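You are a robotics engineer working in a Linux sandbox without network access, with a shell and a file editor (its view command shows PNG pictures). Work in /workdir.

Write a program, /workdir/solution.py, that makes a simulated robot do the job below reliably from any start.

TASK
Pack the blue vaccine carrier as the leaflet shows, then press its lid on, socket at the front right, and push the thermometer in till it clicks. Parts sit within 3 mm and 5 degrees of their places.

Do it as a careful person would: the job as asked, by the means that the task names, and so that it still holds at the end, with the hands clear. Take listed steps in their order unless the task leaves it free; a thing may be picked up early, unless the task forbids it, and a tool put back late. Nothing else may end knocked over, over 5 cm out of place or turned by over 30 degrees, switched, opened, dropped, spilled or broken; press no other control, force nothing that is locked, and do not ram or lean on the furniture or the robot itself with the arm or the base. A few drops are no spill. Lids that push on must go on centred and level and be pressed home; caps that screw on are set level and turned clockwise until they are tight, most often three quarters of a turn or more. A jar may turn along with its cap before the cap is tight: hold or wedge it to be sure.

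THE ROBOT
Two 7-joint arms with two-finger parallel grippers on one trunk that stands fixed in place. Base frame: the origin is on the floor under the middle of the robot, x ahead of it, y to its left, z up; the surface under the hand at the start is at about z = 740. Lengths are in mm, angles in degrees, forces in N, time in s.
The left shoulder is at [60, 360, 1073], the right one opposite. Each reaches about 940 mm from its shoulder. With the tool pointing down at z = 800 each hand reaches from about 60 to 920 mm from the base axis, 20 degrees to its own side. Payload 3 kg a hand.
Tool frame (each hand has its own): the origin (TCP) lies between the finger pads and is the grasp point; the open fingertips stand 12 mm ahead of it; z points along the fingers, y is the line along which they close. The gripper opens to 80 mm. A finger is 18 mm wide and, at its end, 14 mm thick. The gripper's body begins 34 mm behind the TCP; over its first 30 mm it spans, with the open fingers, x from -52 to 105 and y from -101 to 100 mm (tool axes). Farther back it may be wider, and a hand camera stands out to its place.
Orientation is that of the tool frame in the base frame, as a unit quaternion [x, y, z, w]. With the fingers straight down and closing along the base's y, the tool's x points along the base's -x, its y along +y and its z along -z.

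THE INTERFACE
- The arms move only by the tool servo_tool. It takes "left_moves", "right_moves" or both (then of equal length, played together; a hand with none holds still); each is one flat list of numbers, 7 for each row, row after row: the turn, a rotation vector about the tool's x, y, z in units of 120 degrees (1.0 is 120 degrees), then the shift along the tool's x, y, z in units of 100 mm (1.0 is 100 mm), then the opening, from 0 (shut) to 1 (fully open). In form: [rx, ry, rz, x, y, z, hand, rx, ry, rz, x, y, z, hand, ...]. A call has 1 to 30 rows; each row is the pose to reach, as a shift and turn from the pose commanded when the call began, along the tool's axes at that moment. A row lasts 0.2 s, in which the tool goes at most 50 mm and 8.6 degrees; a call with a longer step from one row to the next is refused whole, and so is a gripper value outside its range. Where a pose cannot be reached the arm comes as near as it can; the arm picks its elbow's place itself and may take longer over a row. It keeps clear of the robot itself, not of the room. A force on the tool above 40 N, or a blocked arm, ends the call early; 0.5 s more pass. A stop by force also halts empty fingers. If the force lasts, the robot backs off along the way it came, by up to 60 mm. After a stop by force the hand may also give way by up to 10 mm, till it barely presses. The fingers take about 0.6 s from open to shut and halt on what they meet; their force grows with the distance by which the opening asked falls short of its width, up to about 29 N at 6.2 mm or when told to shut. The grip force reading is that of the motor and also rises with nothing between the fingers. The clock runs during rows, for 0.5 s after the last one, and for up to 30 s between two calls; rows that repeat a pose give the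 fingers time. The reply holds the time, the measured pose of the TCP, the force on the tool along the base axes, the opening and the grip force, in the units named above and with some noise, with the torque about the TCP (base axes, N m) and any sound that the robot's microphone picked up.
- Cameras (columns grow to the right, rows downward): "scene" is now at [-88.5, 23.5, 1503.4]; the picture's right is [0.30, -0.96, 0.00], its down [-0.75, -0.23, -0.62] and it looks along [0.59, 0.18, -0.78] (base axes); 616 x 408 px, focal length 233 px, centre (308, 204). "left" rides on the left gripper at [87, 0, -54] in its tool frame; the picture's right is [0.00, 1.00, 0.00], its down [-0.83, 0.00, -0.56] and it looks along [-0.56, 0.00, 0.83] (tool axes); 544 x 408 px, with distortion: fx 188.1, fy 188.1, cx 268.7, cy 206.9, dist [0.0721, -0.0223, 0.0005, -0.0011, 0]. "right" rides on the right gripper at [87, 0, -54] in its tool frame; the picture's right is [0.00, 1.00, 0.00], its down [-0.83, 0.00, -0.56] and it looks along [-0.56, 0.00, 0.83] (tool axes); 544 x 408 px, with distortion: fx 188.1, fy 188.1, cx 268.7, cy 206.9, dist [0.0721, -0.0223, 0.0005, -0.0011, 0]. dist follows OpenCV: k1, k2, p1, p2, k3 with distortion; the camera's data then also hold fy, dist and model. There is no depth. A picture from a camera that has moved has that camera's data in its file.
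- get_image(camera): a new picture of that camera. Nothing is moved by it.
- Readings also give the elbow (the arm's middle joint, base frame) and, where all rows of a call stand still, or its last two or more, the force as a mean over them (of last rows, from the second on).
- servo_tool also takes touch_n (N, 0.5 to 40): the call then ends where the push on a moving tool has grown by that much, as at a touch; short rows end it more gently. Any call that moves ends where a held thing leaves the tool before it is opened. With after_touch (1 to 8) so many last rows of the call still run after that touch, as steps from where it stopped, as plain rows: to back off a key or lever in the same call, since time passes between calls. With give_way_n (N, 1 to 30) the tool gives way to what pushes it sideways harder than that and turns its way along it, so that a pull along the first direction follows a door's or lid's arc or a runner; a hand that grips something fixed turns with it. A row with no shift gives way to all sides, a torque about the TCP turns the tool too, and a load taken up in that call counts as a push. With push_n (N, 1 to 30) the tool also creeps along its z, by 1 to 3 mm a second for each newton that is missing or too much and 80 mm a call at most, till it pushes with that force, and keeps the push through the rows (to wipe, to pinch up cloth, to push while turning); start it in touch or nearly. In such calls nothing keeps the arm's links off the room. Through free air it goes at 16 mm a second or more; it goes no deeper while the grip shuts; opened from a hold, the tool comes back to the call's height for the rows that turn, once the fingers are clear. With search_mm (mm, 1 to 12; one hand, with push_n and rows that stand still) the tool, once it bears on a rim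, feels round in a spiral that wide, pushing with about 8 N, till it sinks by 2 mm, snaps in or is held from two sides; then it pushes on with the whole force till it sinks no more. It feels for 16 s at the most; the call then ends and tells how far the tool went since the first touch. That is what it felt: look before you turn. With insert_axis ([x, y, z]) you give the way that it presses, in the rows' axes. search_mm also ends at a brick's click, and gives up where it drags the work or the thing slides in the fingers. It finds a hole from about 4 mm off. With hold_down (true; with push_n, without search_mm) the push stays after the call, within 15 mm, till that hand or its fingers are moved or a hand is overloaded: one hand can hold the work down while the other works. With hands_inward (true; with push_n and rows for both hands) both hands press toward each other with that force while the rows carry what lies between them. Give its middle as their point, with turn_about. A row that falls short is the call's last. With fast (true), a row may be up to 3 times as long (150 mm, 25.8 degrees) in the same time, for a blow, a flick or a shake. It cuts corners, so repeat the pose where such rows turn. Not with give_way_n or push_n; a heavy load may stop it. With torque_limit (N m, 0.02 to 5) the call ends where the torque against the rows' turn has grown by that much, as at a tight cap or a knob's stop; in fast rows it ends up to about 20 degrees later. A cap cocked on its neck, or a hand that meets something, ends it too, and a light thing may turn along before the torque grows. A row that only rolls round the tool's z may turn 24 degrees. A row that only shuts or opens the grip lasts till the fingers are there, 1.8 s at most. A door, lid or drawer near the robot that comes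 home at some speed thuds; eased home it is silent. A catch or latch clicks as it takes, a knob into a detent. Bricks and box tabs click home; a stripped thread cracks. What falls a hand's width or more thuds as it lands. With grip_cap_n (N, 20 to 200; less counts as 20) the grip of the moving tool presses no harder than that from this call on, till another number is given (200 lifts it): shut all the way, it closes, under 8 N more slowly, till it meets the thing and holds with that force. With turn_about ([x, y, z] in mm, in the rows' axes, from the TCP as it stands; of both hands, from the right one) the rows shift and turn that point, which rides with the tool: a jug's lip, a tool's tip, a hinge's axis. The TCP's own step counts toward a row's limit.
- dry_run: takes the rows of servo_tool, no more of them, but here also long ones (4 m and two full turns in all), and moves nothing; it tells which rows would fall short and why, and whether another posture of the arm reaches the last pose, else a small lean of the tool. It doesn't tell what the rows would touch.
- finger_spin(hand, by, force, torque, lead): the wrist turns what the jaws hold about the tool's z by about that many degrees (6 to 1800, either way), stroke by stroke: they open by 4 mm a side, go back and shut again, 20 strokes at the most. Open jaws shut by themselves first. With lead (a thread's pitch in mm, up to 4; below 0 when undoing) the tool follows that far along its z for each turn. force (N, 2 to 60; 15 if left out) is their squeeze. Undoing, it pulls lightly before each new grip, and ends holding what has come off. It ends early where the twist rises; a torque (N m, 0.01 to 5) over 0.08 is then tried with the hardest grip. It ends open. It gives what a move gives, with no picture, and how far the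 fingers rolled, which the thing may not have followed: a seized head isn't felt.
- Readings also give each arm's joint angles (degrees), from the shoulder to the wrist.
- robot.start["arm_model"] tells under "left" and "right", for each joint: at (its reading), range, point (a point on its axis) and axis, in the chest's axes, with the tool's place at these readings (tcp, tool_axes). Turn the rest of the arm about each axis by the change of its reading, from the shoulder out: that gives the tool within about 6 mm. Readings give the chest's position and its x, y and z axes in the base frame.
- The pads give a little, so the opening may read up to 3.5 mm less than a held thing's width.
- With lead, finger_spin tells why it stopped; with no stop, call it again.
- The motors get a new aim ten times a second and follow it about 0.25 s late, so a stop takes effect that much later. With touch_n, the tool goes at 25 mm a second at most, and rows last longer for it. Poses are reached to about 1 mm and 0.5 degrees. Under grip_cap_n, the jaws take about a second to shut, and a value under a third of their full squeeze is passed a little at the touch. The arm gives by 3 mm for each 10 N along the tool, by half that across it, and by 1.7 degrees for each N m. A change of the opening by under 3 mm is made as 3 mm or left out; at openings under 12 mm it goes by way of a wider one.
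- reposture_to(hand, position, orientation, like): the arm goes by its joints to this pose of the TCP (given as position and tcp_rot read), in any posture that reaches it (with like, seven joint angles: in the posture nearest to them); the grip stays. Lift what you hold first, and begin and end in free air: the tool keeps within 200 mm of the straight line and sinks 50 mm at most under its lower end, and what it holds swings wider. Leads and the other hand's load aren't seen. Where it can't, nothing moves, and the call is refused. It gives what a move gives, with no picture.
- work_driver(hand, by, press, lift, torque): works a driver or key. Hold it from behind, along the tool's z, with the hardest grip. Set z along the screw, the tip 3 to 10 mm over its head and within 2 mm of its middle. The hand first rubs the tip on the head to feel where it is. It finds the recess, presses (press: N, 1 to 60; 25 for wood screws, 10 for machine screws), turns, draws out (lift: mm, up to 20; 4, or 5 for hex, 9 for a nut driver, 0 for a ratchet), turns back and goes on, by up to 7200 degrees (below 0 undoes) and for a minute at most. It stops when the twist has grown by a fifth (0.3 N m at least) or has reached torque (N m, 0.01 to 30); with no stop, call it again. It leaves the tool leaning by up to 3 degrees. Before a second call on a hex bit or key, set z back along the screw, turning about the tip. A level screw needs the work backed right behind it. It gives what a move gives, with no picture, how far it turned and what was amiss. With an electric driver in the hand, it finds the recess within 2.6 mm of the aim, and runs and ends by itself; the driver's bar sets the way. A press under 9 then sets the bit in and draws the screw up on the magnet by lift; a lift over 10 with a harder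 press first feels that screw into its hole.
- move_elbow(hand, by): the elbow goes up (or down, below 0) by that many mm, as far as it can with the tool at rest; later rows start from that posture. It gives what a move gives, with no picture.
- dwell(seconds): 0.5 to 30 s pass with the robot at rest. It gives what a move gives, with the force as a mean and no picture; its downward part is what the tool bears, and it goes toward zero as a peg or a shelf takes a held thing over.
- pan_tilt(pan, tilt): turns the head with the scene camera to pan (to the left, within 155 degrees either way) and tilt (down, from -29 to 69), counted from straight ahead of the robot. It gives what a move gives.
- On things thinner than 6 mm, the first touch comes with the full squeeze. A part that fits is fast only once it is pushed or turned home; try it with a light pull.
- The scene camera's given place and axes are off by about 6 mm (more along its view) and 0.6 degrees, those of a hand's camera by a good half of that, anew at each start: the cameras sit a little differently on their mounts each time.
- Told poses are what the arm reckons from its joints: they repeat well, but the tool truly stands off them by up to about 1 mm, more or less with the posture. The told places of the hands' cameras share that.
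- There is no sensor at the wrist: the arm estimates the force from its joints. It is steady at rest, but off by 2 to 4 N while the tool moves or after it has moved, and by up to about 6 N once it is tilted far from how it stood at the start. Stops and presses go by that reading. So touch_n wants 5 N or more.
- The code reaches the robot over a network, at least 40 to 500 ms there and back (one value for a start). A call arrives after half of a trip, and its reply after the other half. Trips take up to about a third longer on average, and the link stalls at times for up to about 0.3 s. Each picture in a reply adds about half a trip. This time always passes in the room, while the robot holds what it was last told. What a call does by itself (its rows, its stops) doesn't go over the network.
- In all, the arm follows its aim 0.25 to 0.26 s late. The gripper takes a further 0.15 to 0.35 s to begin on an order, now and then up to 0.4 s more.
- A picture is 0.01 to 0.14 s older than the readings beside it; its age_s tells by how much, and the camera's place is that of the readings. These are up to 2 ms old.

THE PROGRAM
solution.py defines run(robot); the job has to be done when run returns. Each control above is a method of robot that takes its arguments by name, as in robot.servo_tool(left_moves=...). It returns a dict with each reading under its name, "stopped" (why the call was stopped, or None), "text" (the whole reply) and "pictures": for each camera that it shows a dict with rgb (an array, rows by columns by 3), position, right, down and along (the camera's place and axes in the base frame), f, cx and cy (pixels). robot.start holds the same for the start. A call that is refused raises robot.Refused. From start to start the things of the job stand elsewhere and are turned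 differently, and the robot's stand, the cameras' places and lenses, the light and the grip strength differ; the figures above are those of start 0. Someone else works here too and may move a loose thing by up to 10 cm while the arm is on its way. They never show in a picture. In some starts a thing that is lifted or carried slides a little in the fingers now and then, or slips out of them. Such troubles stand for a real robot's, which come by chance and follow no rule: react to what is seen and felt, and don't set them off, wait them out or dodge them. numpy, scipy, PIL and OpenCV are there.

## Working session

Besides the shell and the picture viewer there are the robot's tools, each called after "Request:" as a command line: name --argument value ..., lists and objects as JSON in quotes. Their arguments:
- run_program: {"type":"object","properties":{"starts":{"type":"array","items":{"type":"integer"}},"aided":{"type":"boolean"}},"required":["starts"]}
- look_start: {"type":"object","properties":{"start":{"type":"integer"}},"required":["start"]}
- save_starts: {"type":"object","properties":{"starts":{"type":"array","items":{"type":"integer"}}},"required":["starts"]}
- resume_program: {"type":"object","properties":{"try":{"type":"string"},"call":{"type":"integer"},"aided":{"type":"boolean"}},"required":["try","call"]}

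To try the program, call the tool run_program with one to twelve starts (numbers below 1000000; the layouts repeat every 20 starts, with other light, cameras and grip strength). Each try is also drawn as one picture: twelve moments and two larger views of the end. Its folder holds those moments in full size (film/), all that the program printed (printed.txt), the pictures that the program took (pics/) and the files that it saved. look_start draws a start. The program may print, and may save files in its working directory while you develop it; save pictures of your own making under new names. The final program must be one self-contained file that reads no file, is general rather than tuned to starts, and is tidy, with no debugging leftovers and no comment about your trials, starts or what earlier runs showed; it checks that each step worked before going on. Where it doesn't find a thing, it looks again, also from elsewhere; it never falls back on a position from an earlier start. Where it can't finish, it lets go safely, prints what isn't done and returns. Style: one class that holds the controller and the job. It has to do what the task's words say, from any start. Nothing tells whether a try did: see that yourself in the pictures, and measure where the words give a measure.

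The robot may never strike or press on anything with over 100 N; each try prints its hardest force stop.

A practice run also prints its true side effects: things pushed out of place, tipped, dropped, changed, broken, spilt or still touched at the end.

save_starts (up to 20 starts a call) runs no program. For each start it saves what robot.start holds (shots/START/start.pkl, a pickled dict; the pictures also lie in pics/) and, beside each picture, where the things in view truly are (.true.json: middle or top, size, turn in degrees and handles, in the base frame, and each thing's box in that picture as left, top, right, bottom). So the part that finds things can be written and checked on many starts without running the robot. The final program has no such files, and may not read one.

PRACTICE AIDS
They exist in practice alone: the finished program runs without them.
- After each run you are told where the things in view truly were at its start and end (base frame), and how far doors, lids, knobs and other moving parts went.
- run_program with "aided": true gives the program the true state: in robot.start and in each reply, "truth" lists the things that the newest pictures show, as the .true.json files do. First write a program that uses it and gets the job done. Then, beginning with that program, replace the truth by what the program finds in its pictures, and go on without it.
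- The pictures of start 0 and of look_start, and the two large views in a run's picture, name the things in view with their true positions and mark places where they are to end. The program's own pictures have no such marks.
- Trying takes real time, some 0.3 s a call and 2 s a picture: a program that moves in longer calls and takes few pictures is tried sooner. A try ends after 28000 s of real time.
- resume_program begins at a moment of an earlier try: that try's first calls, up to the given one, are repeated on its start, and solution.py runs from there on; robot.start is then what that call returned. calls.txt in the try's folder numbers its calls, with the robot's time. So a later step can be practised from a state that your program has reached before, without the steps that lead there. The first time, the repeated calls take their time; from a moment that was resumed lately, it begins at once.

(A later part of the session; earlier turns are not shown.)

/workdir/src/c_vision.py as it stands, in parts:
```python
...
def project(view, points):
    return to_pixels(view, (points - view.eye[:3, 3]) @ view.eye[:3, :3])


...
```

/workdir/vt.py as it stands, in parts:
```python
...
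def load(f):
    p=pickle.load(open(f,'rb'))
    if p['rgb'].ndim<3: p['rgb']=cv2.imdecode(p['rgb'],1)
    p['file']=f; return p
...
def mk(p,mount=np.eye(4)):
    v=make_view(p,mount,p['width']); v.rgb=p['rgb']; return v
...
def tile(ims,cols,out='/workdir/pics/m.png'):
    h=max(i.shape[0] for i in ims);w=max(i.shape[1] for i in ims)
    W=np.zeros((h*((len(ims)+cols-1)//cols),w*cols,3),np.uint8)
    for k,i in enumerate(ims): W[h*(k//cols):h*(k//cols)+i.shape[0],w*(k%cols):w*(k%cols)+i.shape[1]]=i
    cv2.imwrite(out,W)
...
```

View /workdir/pics/m.png

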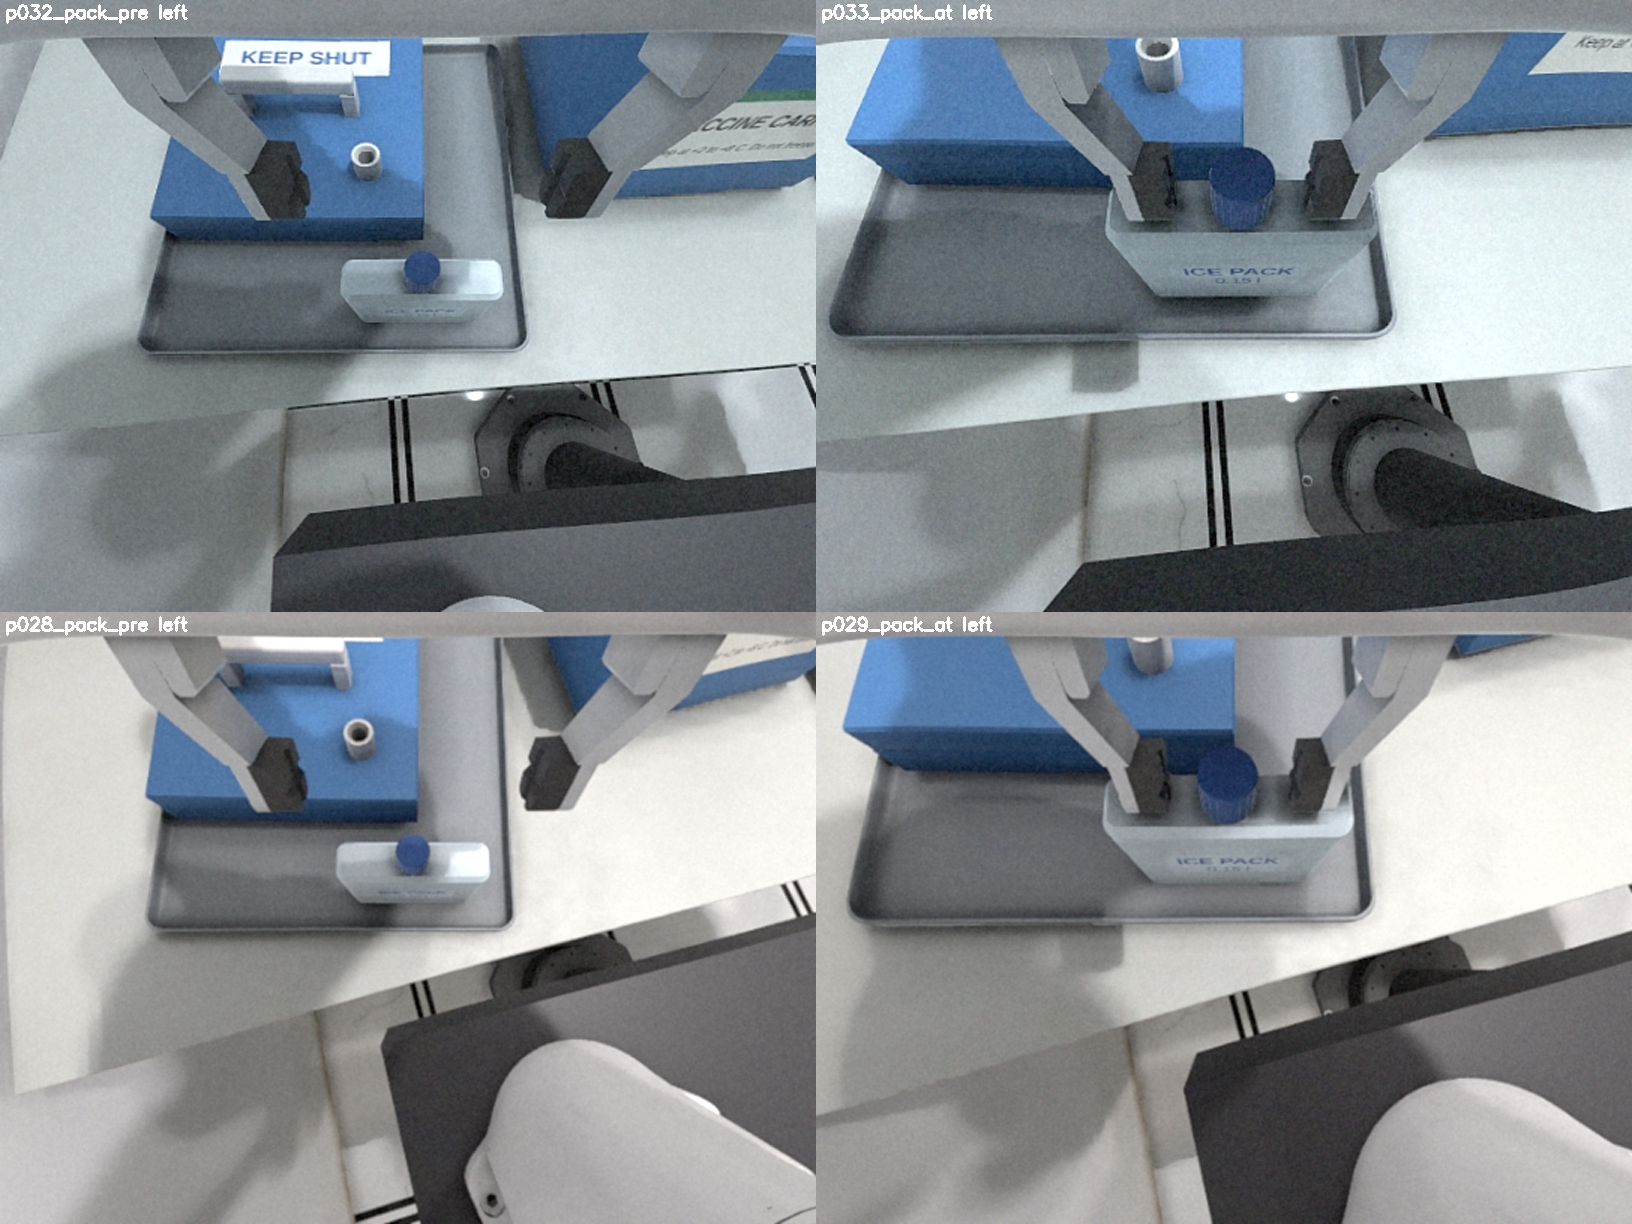

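```bash
cd /workdir && python3 - <<'E'
from vt import *
ims=[]
for n in (38,39,40,41):
    p=load(glob.glob(f'runs/021_start70/p{n:03d}_*.pkl')[0]); v=mk(p,p['mount'])
    print(n,[(t['name'],t['centre'],t['tilt']) for t in p['truth'] if t['name'] in('vaccine vial','vial rack') and t['centre'][1]>100],p['tcp'][:3,3])
    u=project(v,np.array([590,150,800.])).astype(int); r=70
    im=v.rgb[max(u[1]-r,0):u[1]+r,u[0]-r:u[0]+r,::-1].astype(np.float32); im=(255*(im/np.percentile(im,99.5)).clip(0,1)**0.75).astype(np.uint8)
    ims.append(np.ascontiguousarray(cv2.resize(im,None,fx=4,fy=4,interpolation=cv2.INTER_CUBIC)[::-1,::-1]))
tile(ims,2)
E
grep -E "^(30[3-9]|31[0-3])\." runs/021_start70/arm.txt | cut -c1-150
```

```text
38 [('vial rack', [601.0, 161.0, 801.0], 0), ('vaccine vial', [626.0, 134.0, 920.0], 0)] [626.27 133.75 951.72]
39 [('vial rack', [601.0, 161.0, 801.0], 0), ('vaccine vial', [626.0, 135.0, 813.0], 0)] [626.39 134.41 844.05]
40 [('vial rack', [601.0, 161.0, 801.0], 0), ('vaccine vial', [618.0, 137.0, 801.0], 29)] [601.79 141.12 986.28]
41 [('vial rack', [601.0, 161.0, 801.0], 0), ('vaccine vial', [618.0, 137.0, 801.0], 29)] [582.69 153.16 992.1 ]
303.0 right tcp [628. 135. 844.] elbow [ 225.  -94. 1166.] j [-111.  -62.  137.   70.   42.   64.   23.] go lower deliver
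304.2 right tcp [628. 135. 844.] elbow [ 225.  -94. 1166.] j [-111.  -62.  137.   70.   42.   64.   23.] settle lower deliver
305.4 right tcp [627. 133. 845.] elbow [ 224.  -94. 1168.] j [-111.  -62.  136.   70.   42.   64.   23.] settle lower deliver
306.6 right tcp [626. 134. 844.] elbow [ 224.  -94. 1167.] j [-111.  -62.  137.   70.   42.   64.   23.] settle lower deliver
309.2 right tcp [627. 134. 844.] elbow [ 226.  -94. 1166.] j [-112.  -62.  137.   69.   42.   64.   23.] jaws let_go let_go
311.0 right tcp [626. 134. 908.] elbow [ 221. -104. 1196.] j [-111.  -57.  135.   69.   39.   69.   24.] go rise let_go
313.4 right tcp [602. 141. 987.] elbow [ 244. -132. 1218.] j [-118.  -52.  139.   61.   46.   87.   20.] go travel look
```

View /workdir/pics/m.png

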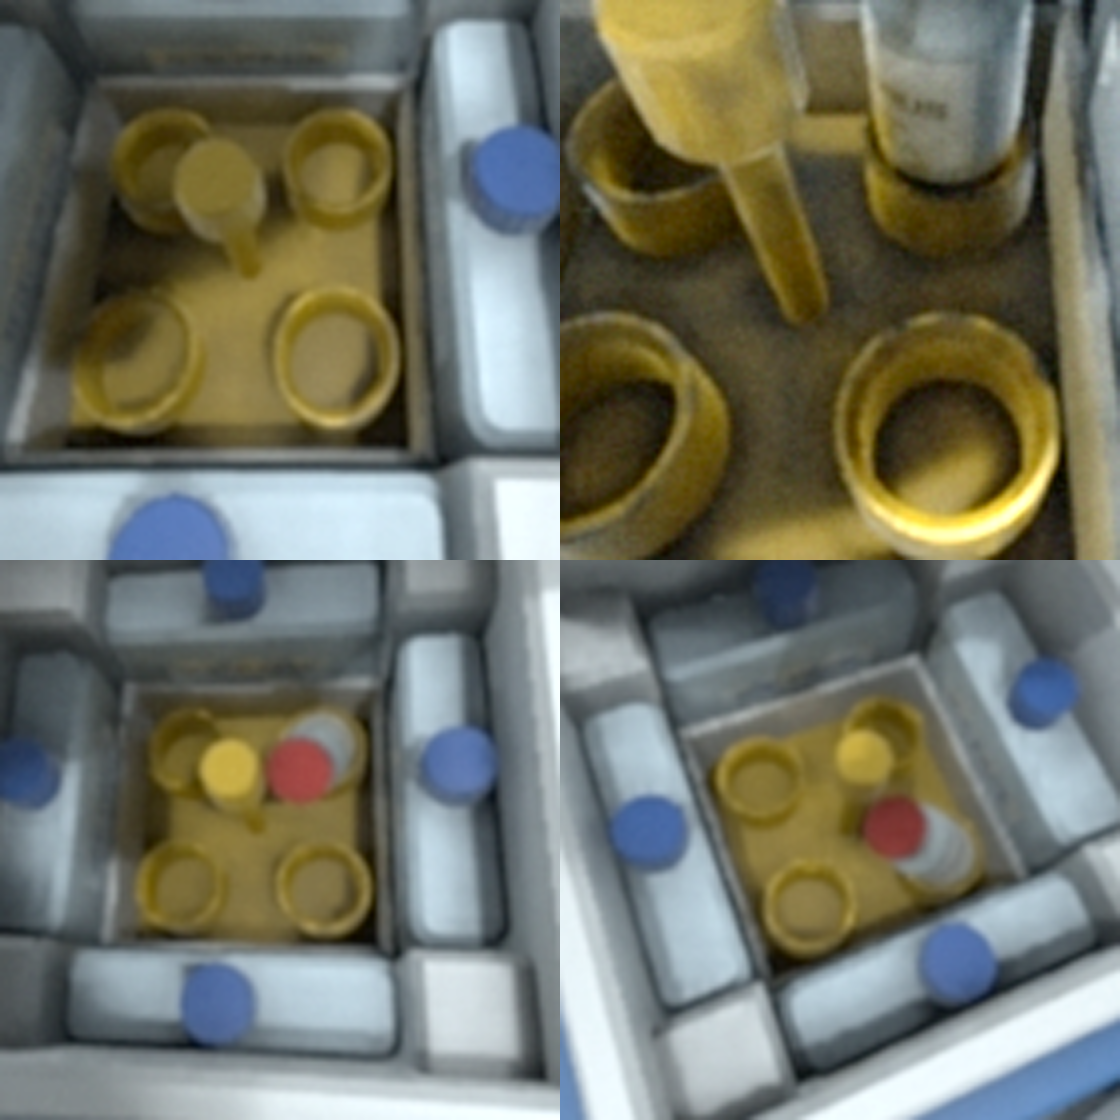

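```bash
cd /workdir; cat exp.py; cat e2.py | head -40; nproc
```

```text
# python3 exp.py body.py : solution.py = sources + a small experiment
import sys,glob
s=''.join(open(f).read() for f in sorted(glob.glob('/workdir/src/*.py')) if 'z_dev' not in f)
s+='''
np.set_printoptions(precision=1,suppress=True,linewidth=200)
class X(Packer):
    def __init__(s,robot):
        s.robot,s.state=robot,robot.start; s.aim={h:s.measured(h) for h in SIDES}; s.opening={'left':80.,'right':80.}
        s.shoulder={'left':np.array([60,360,1073.]),'right':np.array([60,-360,1073.])}
    def tell(s,hand,word,*names):
        st=s.state; r=s.robot.get_image(camera=hand)
        print(word,np.array(st[hand+'_position']),'F',st[hand+'_force'],st.get('heard'),(st['stopped'] or '')[:50],[(t['centre'],t['tilt']) for t in r.get('truth',[]) if t['name'] in names])
'''+open(sys.argv[1]).read()
open('/workdir/solution.py','w').write(s)
def run(robot):
    x=X(robot); h='right'; x.opening[h]=50
    def foam():
        r=robot.get_image(camera=h); t=[t for t in r['truth'] if t['name']=='foam pad'][0]; m=x.measured(h)
        return f"w {x.state[h+'_gripper_width']} grip {x.state[h+'_gripper_force']} theta {wrap(t['yaw']-yaw_of(m@frame(axes=DOWN)),90):.1f} in tool {apply(inv(m),t['centre'])} tilt {t['tilt']} size {t['size']} {x.state['stopped']}"
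    home=x.aim[h].copy()
    for w in (21,19,17,0):
        x.jaws(h,w); x.play(h,[x.aim[h]]*3); print(w,'shut',foam())
        x.go(h,raised(home,60),step=12); print('  up',foam())
        x.go(h,raised(home,60)@frame((40,0,0)),raised(home,60),step=20); print('  moved',foam())
        x.go(h,home,step=8,touch_n=7); x.jaws(h,50); x.go(h,home)
2
```

```bash
cd /workdir && wc -l src/*.py && cat src/a_geometry.py src/b_models.py
```

```text
  108 src/a_geometry.py
   45 src/b_models.py
  288 src/c_vision.py
   38 src/d_hand.py
  768 src/e_job.py
   65 src/z_dev.py
 1312 total
"""Packs the vaccine carrier: ice packs, rack, vials and foam pad, then the lid and the thermometer.

Things are found by laying their known outlines on the edges in the hand cameras' pictures. Each one is looked at
before the grip, in the fingers and in its place; one that was moved or has slipped is searched for and taken again.
"""
from contextlib import suppress
from itertools import product
from types import SimpleNamespace

import cv2
import numpy as np
from numpy.linalg import inv, norm
from scipy.ndimage import gaussian_filter1d, maximum_filter, maximum_filter1d
from scipy.spatial.transform import Rotation


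# ---------------------------------------------------------------- poses (4 x 4, mm and degrees)

DOWN = np.diag([-1.0, 1.0, -1.0])


def rot(axis, angle):
    return Rotation.from_euler(axis, angle, degrees=True).as_matrix()


def spin(vector):
    return Rotation.from_rotvec(vector, degrees=True).as_matrix()


def frame(place=(0, 0, 0), axes=np.eye(3)):
    pose = np.eye(4)
    pose[:3, :3], pose[:3, 3] = axes, place
    return pose


def upright(place, yaw=0.0):
    return frame(place, rot('z', yaw))


def tool(place, yaw=0.0, pitch=0.0):
    """Fingers down; a negative pitch lifts the camera's side."""
    return frame(place, rot('z', yaw) @ rot('y', -pitch) @ DOWN)


def nudge(step):
    """The pose for three shifts and a rotation vector."""
    return frame(step[:3], spin(step[3:6]))


def raised(pose, by):
    return frame((0, 0, by)) @ pose


def at_height(pose, z):
    return raised(pose, z - pose[2, 3])


def apply(pose, points):
    return np.asarray(points, float) @ pose[:3, :3].T + pose[:3, 3]


def wrap(angle, period=360):
    return (angle + period / 2) % period - period / 2


def yaw_of(pose):
    return np.degrees(np.arctan2(pose[1, 0] - pose[0, 1], pose[0, 0] + pose[1, 1]))


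def tilt_of(pose):
    return np.degrees(np.arccos(np.clip(pose[2, 2], -1, 1)))


def turn_of(pose):
    return Rotation.from_matrix(pose[:3, :3]).as_rotvec(degrees=True)


def heading(vector):
    return np.degrees(np.arctan2(vector[1], vector[0]))


def block(x0, x1, y0, y1, z0, z1):
    return np.array([[x, y, z] for x in (x0, x1) for y in (y0, y1) for z in (z0, z1)], float)


def drum(radius, z0, z1, x=0.0, y=0.0):
    angles = np.radians(np.arange(0, 360, 10))
    return np.array([[x + radius * np.cos(a), y + radius * np.sin(a), z] for a in angles for z in (z0, z1)])


def square(half, z0, z1):
    return block(-half, half, -half, half, z0, z1)


def all_round(points):
    return [points @ rot('z', angle).T for angle in (0, 90, 180, 270)]


def bevelled(hx, hy, z0, z1, bevel):
    return np.vstack([block(-x, x, -y, y, z0 + z, z1 - z)
                      for x, y, z in ((hx, hy - bevel, bevel), (hx - bevel, hy, bevel), (hx - bevel, hy - bevel, 0))])


def turned(*rings):
    """A round body from (radius, height) pairs."""
    return np.vstack([drum(radius, z, z)[::2] for radius, z in rings])


# ---------------------------------------------------------------- the things, each with its origin at its foot

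TABLE, TRAY = 740.0, 744.0
CUPS = [(x, y) for x in (-26, 26) for y in (-26, 26)]
SOCKET = (-60.0, -60.0)
COUNT = {'carrier': 1, 'lid': 1, 'pack': 4, 'rack': 1, 'vial': 4, 'foam': 1, 'dial': 1}
PERIOD = {'carrier': 90, 'lid': 360, 'pack': 180, 'rack': 90, 'vial': 1, 'foam': 90, 'dial': 1}

# Ways to rest, as set out and after a fall: (tilt, height of the foot).
RESTS = {'carrier': [(0, TABLE)], 'lid': [(0, TRAY)], 'pack': [(0, TRAY)], 'rack': [(0, TRAY)], 'vial': [(0, TRAY)],
         'foam': [(0, TRAY)], 'dial': [(0, TRAY + 1), (41, TRAY + 3)]}
FALLEN = {'pack': [(35, TRAY + 8), (65, TRAY + 13), (90, TRAY + 14), (105, TRAY + 22)], 'vial': [(90, TRAY + 12)]}

# Convex bodies, for what hides what and for what the hand would meet.
SOLIDS = {
    'carrier': all_round(block(80.5, 92, -92, 92, 0, 137)) + all_round(block(90, 105, -105, 105, 0, 121))
               + all_round(block(50.5, 80, 50.5, 80, 0, 108)) + all_round(block(48, 50, -50, 50, 0, 54)),
    'pack': [block(-13.5, 13.5, -49, 49, 0, 66), drum(10, 66, 86)],
    'rack': [square(46, 0, 4), drum(9, 62, 81), drum(4, 0, 62)] + [drum(16, 0, 24, *cup) for cup in CUPS],
    'vial': [drum(12, 0, 38), drum(10.7, 38, 54)],
    'foam': [square(78.5, 0, 13.5), drum(12, 0, 32)],
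    'lid': [square(105, 0, 32), block(-8, 8, -50, 50, 0, 64), drum(11, 0, 50, *SOCKET)],
    'dial': [drum(23, 17, 29)],
}

# Convex shapes whose outlines show: (corners, colour channel, +1 or -1 if it is higher or lower inside, else 0).
OUTLINES = {
    'carrier': [(np.vstack([square(90.2, 121, 137), square(92.2, 132, 132)]), 'blue', -1),
                (square(104.85, 3.5, 122.3), 'blue', 1), (square(82.9, 137, 137), 'any', 0),
                (square(79.9, 132.5, 132.5), 'any', 0), (square(50.3, 53.5, 53.5), 'any', 0)],
    'pack': [(turned((10.1, 69.6), (10.1, 84.3), (9.6, 85.5)), 'blue', 1),
             (bevelled(13.4, 48.8, 0, 69.6, 3.4), 'any', 0)],
    'rack': [(square(45.55, 2.8, 4.8), 'yellow', 1), (drum(9.2, 63.3, 79.6), 'any', 0)]
            + [(drum(16.2, 24, 24, *cup), 'any', 0) for cup in CUPS],
    'vial': [(drum(10.6, 51, 53.1), 'red', 1), (turned((11.6, 0), (12.35, 2.5), (12.35, 31.5)), 'any', 0)],
    'foam': [(drum(11.9, 14.5, 31.5), 'light', 1), (bevelled(78.5, 78.5, 0, 14, 1), 'any', 0)],
    'lid': [(square(105, 9, 32), 'blue', 1), (block(38.5, 80, -75, 75, 32.2, 32.2), 'blue', -1),
            (np.vstack([bevelled(7.9, 49.4, 50.3, 63.4, 1.5), block(-5.8, 5.8, -45, 45, 32, 32)]), 'blue', -1),
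            (drum(10.75, 34.5, 49.9, *SOCKET), 'blue', -1)],
    'dial': [(drum(22.6, 28.4, 28.4), 'light', 0),
             (turned((22.4, 15.7), (23, 16.7), (23, 26), (22.4, 28.8)), 'any', 0)],
}
```

```bash
cd /workdir && cat src/c_vision.py
```

```text
# ---------------------------------------------------------------- pictures

CAMERA = frame((87, 0, -54), np.array([[0, 1, 0], [-0.8269, 0, -0.5624], [-0.5624, 0, 0.8269]]).T)
FINGER_SHAPES = [block(-9.5, 9.5, -1, 14, -8, 13),
                 np.vstack([block(-10, 10, 2, 15, -6, -6), block(-12, 12, 8, 30, -36, -36)])]
CHANNELS = {'light': (1 / 3, 1 / 3, 1 / 3), 'blue': (-1, 0, 1), 'red': (1, -1, 0), 'yellow': (0.5, 0.5, -1)}
GAMMA, DARK = 2.2, 25  # grey levels to light; the level under which grain rules
STRIDE = 0.5           # pixels between the samples across an edge
FAINT = 0.06           # the contrast at which an edge is half believed
SWELL = 0.6            # pixels by which blur may grow or shrink an outline
STIFF = 1.5            # weight of the expected pose against the edges
CLEAR = 0.42           # the fit at which a thing counts as found

# Each solid as its extents along some directions, for tracing lines of sight.
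FACETS = np.array([rot('z', angle)[:, 0] for angle in range(0, 360, 30)] + [(0, 0, 1), (0, 0, -1)])
EXTENTS = {kind: np.array([(solid @ FACETS.T).max(0) for solid in solids]) for kind, solids in SOLIDS.items()}
ZENITH = (0, 0, 1e6)


def make_view(picture, mount, width):
    """A hand camera's picture with its colour channels and the part of it that the gripper leaves free."""
    left, _, right = np.linalg.svd(np.array([picture['right'], picture['down'], picture['along']]).T)
    told = frame(picture['position'], left @ right)
    light = (picture['rgb'].astype(np.float32) / 255) ** GAMMA
    view = SimpleNamespace(
        told=told, eye=told @ mount, focal=picture['f'], centre=np.array([picture['cx'], picture['cy']]),
        lens=picture['dist'], free=np.zeros(light.shape[:2], np.uint8),
        colours=cv2.GaussianBlur(light, (0, 0), 0.6) + (DARK / 255) ** GAMMA)
    view.free[4:-36, 4:-4] = 1
    for shape in FINGER_SHAPES:
        for side in (1, -1):
            corners = apply(inv(CAMERA @ mount), (shape + (0, width / 2, 0)) * (1, side, 1))
            cv2.fillConvexPoly(view.free, cv2.convexHull(to_pixels(view, corners).astype(np.int32)), 0)
    view.free = cv2.erode(view.free, np.ones((5, 5), np.uint8))
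    return view


def to_pixels(view, points):
    """Points in the camera's axes, seen through its lens."""
    x, y = np.moveaxis(points[..., :2] / np.maximum(points[..., 2:], 1.0), -1, 0)
    k1, k2, p1, p2, _ = view.lens
    r2 = np.minimum(x * x + y * y, 3.2)
    swell = 1 + k1 * r2 + k2 * r2 * r2
    return np.stack([x * swell + 2 * p1 * x * y + p2 * (r2 + 2 * x * x),
                     y * swell + p1 * (r2 + 2 * y * y) + 2 * p2 * x * y], -1) * view.focal + view.centre


def project(view, points):
    return to_pixels(view, (points - view.eye[:3, 3]) @ view.eye[:3, :3])


def sample(image, pixels, order=cv2.INTER_LINEAR):
    return cv2.remap(image, pixels.astype(np.float32), None, order)


def hidden(eye, points, kind, pose, margin):
    """Which points lie behind a thing that is grown by margin."""
    back = inv(pose)
    start = FACETS @ apply(back, eye)
    run = apply(back, points) @ FACETS.T - start + 1e-9
    share = (EXTENTS[kind][:, None] + margin - start) / run
    enter = np.where(run < 0, share, 0).max(-1)
    return (enter < np.minimum(np.where(run > 0, share, 1).min(-1), 1)).any(0)


def trace(view, kind, pose, others):
    """Visible points on a thing's outlines: their places on it, outward normals in the picture, outline numbers."""
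    to_camera = inv(view.eye) @ pose
    points, tangents, numbers = [np.zeros((0, 3))], [np.zeros((0, 3))], [np.zeros(0, int)]
    for number, (corners, _, _) in enumerate(OUTLINES[kind]):
        seen = apply(to_camera, corners)
        if seen[:, 2].min() < 5:
            continue
        flat = seen[:, :2] / seen[:, 2:] * view.focal
        ring = cv2.convexHull(flat.astype(np.float32), returnPoints=False)[:, 0]
        after = np.roll(ring, -1)
        lengths = norm(flat[after] - flat[ring], axis=1)
        count = int(np.clip(6 * lengths.sum() ** 0.42, 16, 120))
        along = np.interp((np.arange(count) + 0.5) / count * lengths.sum(), np.r_[0, lengths.cumsum()],
                          np.arange(len(ring) + 1))
        side = along.astype(int)
        step = corners[after[side]] - corners[ring[side]]
        points.append(corners[ring[side]] + (along % 1)[:, None] * step)
        tangents.append(step / norm(step, axis=1, keepdims=True))
        numbers.append(np.full(count, number))
    points, tangents, numbers = map(np.concatenate, (points, tangents, numbers))
    if len(points):
        world = apply(pose, points)
        keep = sample(view.free, project(view, world)[None], cv2.INTER_NEAREST)[0] > 0
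        for other, place, margin in [(kind, pose, -1.2)] + [(*thing, 1.5) for thing in others]:
            keep[keep] = ~hidden(view.eye[:3, 3], world[keep], other, place, margin)
        points, tangents, numbers = points[keep], tangents[keep], numbers[keep]
    step = to_pixels(view, apply(to_camera, points + 0.3 * tangents)) - to_pixels(view, apply(to_camera, points))
    return points, step[:, ::-1] * (1, -1) / (norm(step, axis=1, keepdims=True) + 1e-9), numbers


def edge_profiles(view, kind, pixels, normals, numbers, reach):
    """Along each normal, to reach pixels either way: belief in an edge of the expected colour, and its steepness."""
    offsets = np.arange(-reach - 2 * STRIDE, reach + 2.5 * STRIDE, STRIDE)
    lines = pixels[:, None] + offsets[:, None] * normals[:, None]
    across = normals[:, None, ::-1] * (1, -1)
    colours = sum(sample(view.colours, lines + shift * across) for shift in (-1.6, -0.8, 0, 0.8, 1.6))
    level = gaussian_filter1d(colours, 10, axis=1, mode='nearest')
    fall = (colours[:, :-4] - colours[:, 4:]) / level[:, 2:-2] / GAMMA
    steep = norm(fall, axis=-1)
    strength = 0.7 * steep
    for number, (_, channel, sign) in enumerate(OUTLINES[kind]):
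        if sign:
            strength[numbers == number] = np.maximum(fall[numbers == number] @ CHANNELS[channel] * sign, 0)
    belief = strength ** 2 / (strength ** 2 + FAINT ** 2)
    return belief, steep * belief


def measure(views, kind, pose, pivot, others, reach):
    """A thing's edge profiles in some views, and how far they move per step about the pivot and of the eye."""
    found = []
    for view in views:
        points, normals, numbers = trace(view, kind, pose, others)
        if not len(points):
            continue
        seen = apply(inv(view.eye) @ pose, points)
        pixels = to_pixels(view, seen)
        slope = np.stack([((to_pixels(view, seen + 0.1 * axis) - pixels) * normals).sum(1) * 10
                          for axis in np.eye(3)], 1)
        own, arms = slope @ (inv(view.eye) @ pivot)[:3, :3], apply(inv(pivot) @ pose, points)
        rates = np.hstack([own, np.radians(np.cross(arms, own)), -slope, -np.radians(np.cross(seen, slope))])
        found.append((*edge_profiles(view, kind, pixels, normals, numbers, reach), rates, numbers))
    if not found:
        return None
    belief, steep, rates, numbers = map(np.concatenate, zip(*found))
    return SimpleNamespace(belief=belief, steep=steep, rates=rates, numbers=numbers)


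def best_guess(edges, spread):
    """The step within spread that lays the outlines on the most edges, by a narrowing random search."""
    random = np.random.default_rng(0)
    rates = edges.rates[:, :6]
    peaks = edges.belief * (edges.steep >= maximum_filter1d(edges.steep, 5))
    middle, rows = (peaks.shape[1] - 1) / 2, np.arange(len(peaks))
    pool, scale = np.zeros((1, 6)), spread
    for blur in (4.0, 2.5, 1.5):
        table = gaussian_filter1d(maximum_filter1d(peaks, int(blur) // 2 * 2 + 1), blur / 2)
        table[:, [0, -1]] = 0
        steps = np.vstack([pool, pool[random.integers(len(pool), size=900)] + random.normal(size=(900, 6)) * scale])
        columns = np.clip(steps @ rates.T / STRIDE + middle + 0.5, 0, 2 * middle).astype(int)
        score = table[rows, columns].mean(1) - 0.004 * ((steps / (spread + 1e-9)) ** 2).sum(1)
        pool = steps[np.argsort(-score)[:12]]
        scale = np.minimum(scale, 0.25 * blur / (np.abs(rates).mean(0) + 1e-9))
    return pool[0]


def nearest_edges(edges):
    """Offset of the steepest edge in each profile, and the belief in it."""
    rows, width = np.arange(len(edges.steep)), edges.steep.shape[1]
    top = edges.steep.argmax(1)
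    inner = np.clip(top, 1, width - 2)
    before, peak, after = (edges.steep[rows, inner + k] for k in (-1, 0, 1))
    fine = np.clip(0.5 * (before - after) / np.minimum(before - 2 * peak + after, -1e-9), -1, 1)
    return (inner + fine - (width - 1) / 2) * STRIDE, edges.belief[rows, inner] * (top == inner)


def best_step(edges, mean, spread):
    """The step, about mean and within spread, that lays the outlines on their edges, by robust least squares."""
    offsets, trust = nearest_edges(edges)
    rates = edges.rates[:, :len(mean)]
    scaled = np.hstack([rates * spread, SWELL * np.eye(edges.numbers.max() + 1)[edges.numbers]])
    wanted, weights = offsets - rates @ mean, trust
    for _ in range(6):
        weighted = scaled.T * weights
        step = np.linalg.solve(weighted @ scaled + STIFF * np.eye(len(weighted)), weighted @ wanted)
        weights = trust / (1 + ((wanted - scaled @ step) / 0.5) ** 2)
    return mean + step[:len(mean)] * spread


def fit(views, kind, guess, spread, others=(), pivot=None, reaches=(14, 6, 2.5, 2), stress=0.5):
    """Lay a thing's outlines on the edges, its pose free by spread along and about the pivot's axes.

    Gives the pose and how well it fits: the share of the visible points that have an edge, as a geometric mean
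    of the first outline (weighted by stress) and all the others.
    """
    pivot = upright(apply(guess, anchor(kind))) if pivot is None else pivot
    own, spread, step = inv(pivot) @ guess, np.array(spread, float), np.zeros(6)
    for reach in reaches:
        edges = measure(views, kind, pivot @ nudge(step) @ own, pivot @ nudge(step), others, reach)
        if edges is None:
            return guess, 0.0
        if reach > 3:
            near = 0.4 * reach / (np.abs(edges.rates[:, :6]).mean(0) + 1e-9)
            step = step + best_guess(edges, np.minimum(spread, near))
        else:
            step = step + best_step(edges, -step, spread)
    offsets, trust = nearest_edges(edges)
    hits, main = trust * (np.abs(offsets) < 1.0), edges.numbers == 0
    first, rest = (hits[part].sum() / (part.sum() + 6) for part in (main, ~main))
    return pivot @ nudge(step) @ own, float(first ** stress * rest ** (1 - stress))


def calibrate(views, carrier):
    """How a camera truly sits on its mount, and the carrier's pose, from several views of the carrier."""
    spread, step = np.array([30, 30, 0, 0, 0, 10, 2.5, 2.5, 2.5, 0.35, 0.35, 0.35]), np.zeros(12)
    for reach in (10, 7, 5, 3, 2, 2, 2):
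        pose = carrier @ nudge(step)
        edges = measure(views, 'carrier', pose, pose, (), reach)
        if reach > 2:
            edges.belief[edges.numbers > 1] = 0
        step = step + best_step(edges, -step, spread)
        for view in views:
            view.eye = view.told @ nudge(step[6:])
    return nudge(step[6:]), carrier @ nudge(step)


def refit(view, kind, guess, spread, others=(), pivot=None, stress=0.5):
    """As fit, for a thing that is most likely where it was: a far-off pose is taken only if it fits clearly better."""
    near = fit([view], kind, guess, spread, others, pivot, (3, 2.5, 2, 2), stress)
    far = fit([view], kind, guess, spread, others, pivot, (20, 10, 5, 2.5, 2, 2), stress)
    return far if far[1] > near[1] + 0.03 else near


def anchor(kind):
    """The middle of the top of a thing's first outline."""
    return np.array([0, 0, OUTLINES[kind][0][0][:, 2].max()])


def likely_spots(view, kind, area, others):
    """Free places (and yaws) where the picture, laid flat at a thing's height, has the colour pattern of its top."""
    cell, channel = 2.5, OUTLINES[kind][0][1]
    xs, ys = np.meshgrid(np.arange(*area[:2], cell), np.arange(*area[2:], cell))
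    places = np.dstack([xs, ys, np.full(xs.shape, TRAY + anchor(kind)[2])])
    pixels = project(view, places)
    shown = (sample(view.free, pixels, cv2.INTER_NEAREST) > 0) & ((places - view.eye[:3, 3]) @ view.eye[:3, 2] > 20)
    flat = np.log(sample(view.colours, pixels) + 1e-6) @ np.float32(CHANNELS[channel]) / GAMMA
    flat = np.tanh(4 * (cv2.GaussianBlur(flat, (0, 0), 1.2) - cv2.GaussianBlur(flat, (0, 0), 4))) * shown
    shapes = [(corners, sign or 1) for corners, name, sign in OUTLINES[kind] if name == channel]
    half = int(max(norm(corners[:, :2], axis=1).max() for corners, _ in shapes) / cell) + 10
    yaws = np.arange(0, PERIOD[kind], 5) if half > 25 else [0]
    scores = []
    for yaw in yaws:
        pattern = np.zeros((2 * half + 1,) * 2, np.float32)
        for corners, sign in shapes:
            shape = np.round((corners @ rot('z', yaw).T)[:, :2] / cell + half).astype(np.int32)
            pattern += cv2.fillConvexPoly(np.zeros_like(pattern), cv2.convexHull(shape), sign)
        pattern = cv2.GaussianBlur(pattern, (0, 0), 1.5) - cv2.GaussianBlur(pattern, (0, 0), 4)
        scores.append(cv2.filter2D(flat, -1, pattern / np.abs(pattern).sum(), borderType=cv2.BORDER_CONSTANT))
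    best = np.max(scores, 0)
    peaks = np.argwhere((best == maximum_filter(best, 9)) & (best > 0.05))
    for thing in others:
        spots = places[tuple(peaks.T)]
        peaks = peaks[~hidden(view.eye[:3, 3], spots, *thing, 3.0) & ~hidden(ZENITH, spots * (1, 1, 0), *thing, 3.0)]
    peaks = sorted(map(tuple, peaks), key=lambda peak: -best[peak])[:4 + 2 * COUNT[kind]]
    return [(places[peak], yaws[int(np.argmax([score[peak] for score in scores]))] if half > 25 else None)
            for peak in peaks]


def search(views, kind, area, others, rests, play=0):
    """Every thing of a kind that the views show in an area, resting in one of the given ways; the best first.

    With play, its height and tilt may differ a little from those ways.
    """
    found, tried = [], []
    slack = play * np.array([0, 0, 3, 6, 6, 0])
    for view in views:
        eye = view.eye[:3, 3]
        for spot, seen_yaw in likely_spots(view, kind, area, others):
            if any(norm(spot - other) < 8 for other in tried):
                continue
            tried.append(spot)
            for tilt, foot in rests:
                rest = frame((0, 0, foot), rot('y', tilt))
                top = apply(rest, OUTLINES[kind][0][0].mean(0) if play else anchor(kind))
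                place = eye + (spot - eye) * (top[2] - eye[2]) / (spot[2] - eye[2])
                yaws = np.arange(0, 360 if tilt else PERIOD[kind], 20) if tilt or seen_yaw is None else [seen_yaw]
                tries = [fit(views, kind, upright(place, yaw) @ frame(-top) @ rest, slack + (4, 4, 1.5, 0, 0, 6),
                             others, reaches=(7, 2.5)) for yaw in yaws]
                pose = max(tries, key=lambda one: one[1])[0]
                pose, quality = fit(views, kind, pose, slack + (3, 3, 1, 0, 0, 3), others, reaches=(3, 2.5, 2))
                found.append((pose, quality * (0.85 if tilt else 1.0)))
    return distinct(kind, found)


def distinct(kind, found):
    """The best of those fits that stand for one and the same thing, the best first."""
    kept = []
    for pose, quality in sorted(found, key=lambda one: -one[1]):
        if all(norm(apply(pose, anchor(kind)) - apply(other, anchor(kind))) > 18 for other, _ in kept):
            kept.append((pose, quality))
    return kept
```

```bash
cd /workdir && cat src/d_hand.py
```

```text
# ---------------------------------------------------------------- room for the hand

def shell(x0, x1, y0, y1, z0, z1, step=6):
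    """Points on the sides and the front of a box in the tool frame."""
    axes = [np.linspace(a, b, int(np.ceil((b - a) / step)) + 1) for a, b in ((x0, x1), (y0, y1), (z0, z1))]
    points = np.stack(np.meshgrid(*axes), -1).reshape(-1, 3)
    return points[np.isin(points[:, 0], (x0, x1)) | np.isin(points[:, 1], (y0, y1)) | (points[:, 2] == z1)]


# The gripper with its camera and one finger, in the tool frame; the wrist's underside, about its middle.
BODY = np.vstack([shell(-19, 19, -101, 101, -60, -34.5), shell(-32, 32, -103, 103, -130, -60, 10),
                  shell(-54, -30, -17, 17, -92, -46), shell(76, 118, -22, 22, -92, -47),
                  shell(30, 76, -15, 15, -100, -65, 10), shell(-50, 50, -50, 50, -250, -125, 14)])
FINGER = np.vstack([shell(-9, 9, 0, 14, -6, 12, 4), shell(-10.5, 10.5, 4, 26, -34, -6, 4)])
WRIST = np.vstack([drum(radius, z, z)[::6] for radius, z in ((25, -70), (55, -50), (75, -15))])
MAP_CORNER, MAP_SIZE = np.array([0.0, -900.0]), (1400, 1900)


def hand_points(opening):
    finger = FINGER + (0, opening / 2, 0)
    return np.vstack([BODY, finger, finger * (1, -1, 1)])


def height_map(things, margin):
    """The height of the tops over the table, each grown by margin."""
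    heights = np.full(MAP_SIZE[::-1], TRAY, np.float32)
    solids = [apply(pose, solid) for kind, pose in things for solid in SOLIDS[kind]]
    for solid in sorted(solids, key=lambda points: points[:, 2].max()):
        footprint = cv2.convexHull(np.round(solid[:, :2] - MAP_CORNER).astype(np.int32))
        cv2.fillConvexPoly(heights, footprint, float(solid[:, 2].max()))
    return cv2.dilate(heights, cv2.getStructuringElement(cv2.MORPH_ELLIPSE, (2 * margin + 1,) * 2))


def headroom(heights, points):
    cells = np.clip(np.round(points[:, :2] - MAP_CORNER).astype(int), 0, np.subtract(MAP_SIZE, 1))
    return float((points[:, 2] - heights[cells[:, 1], cells[:, 0]]).min())
```

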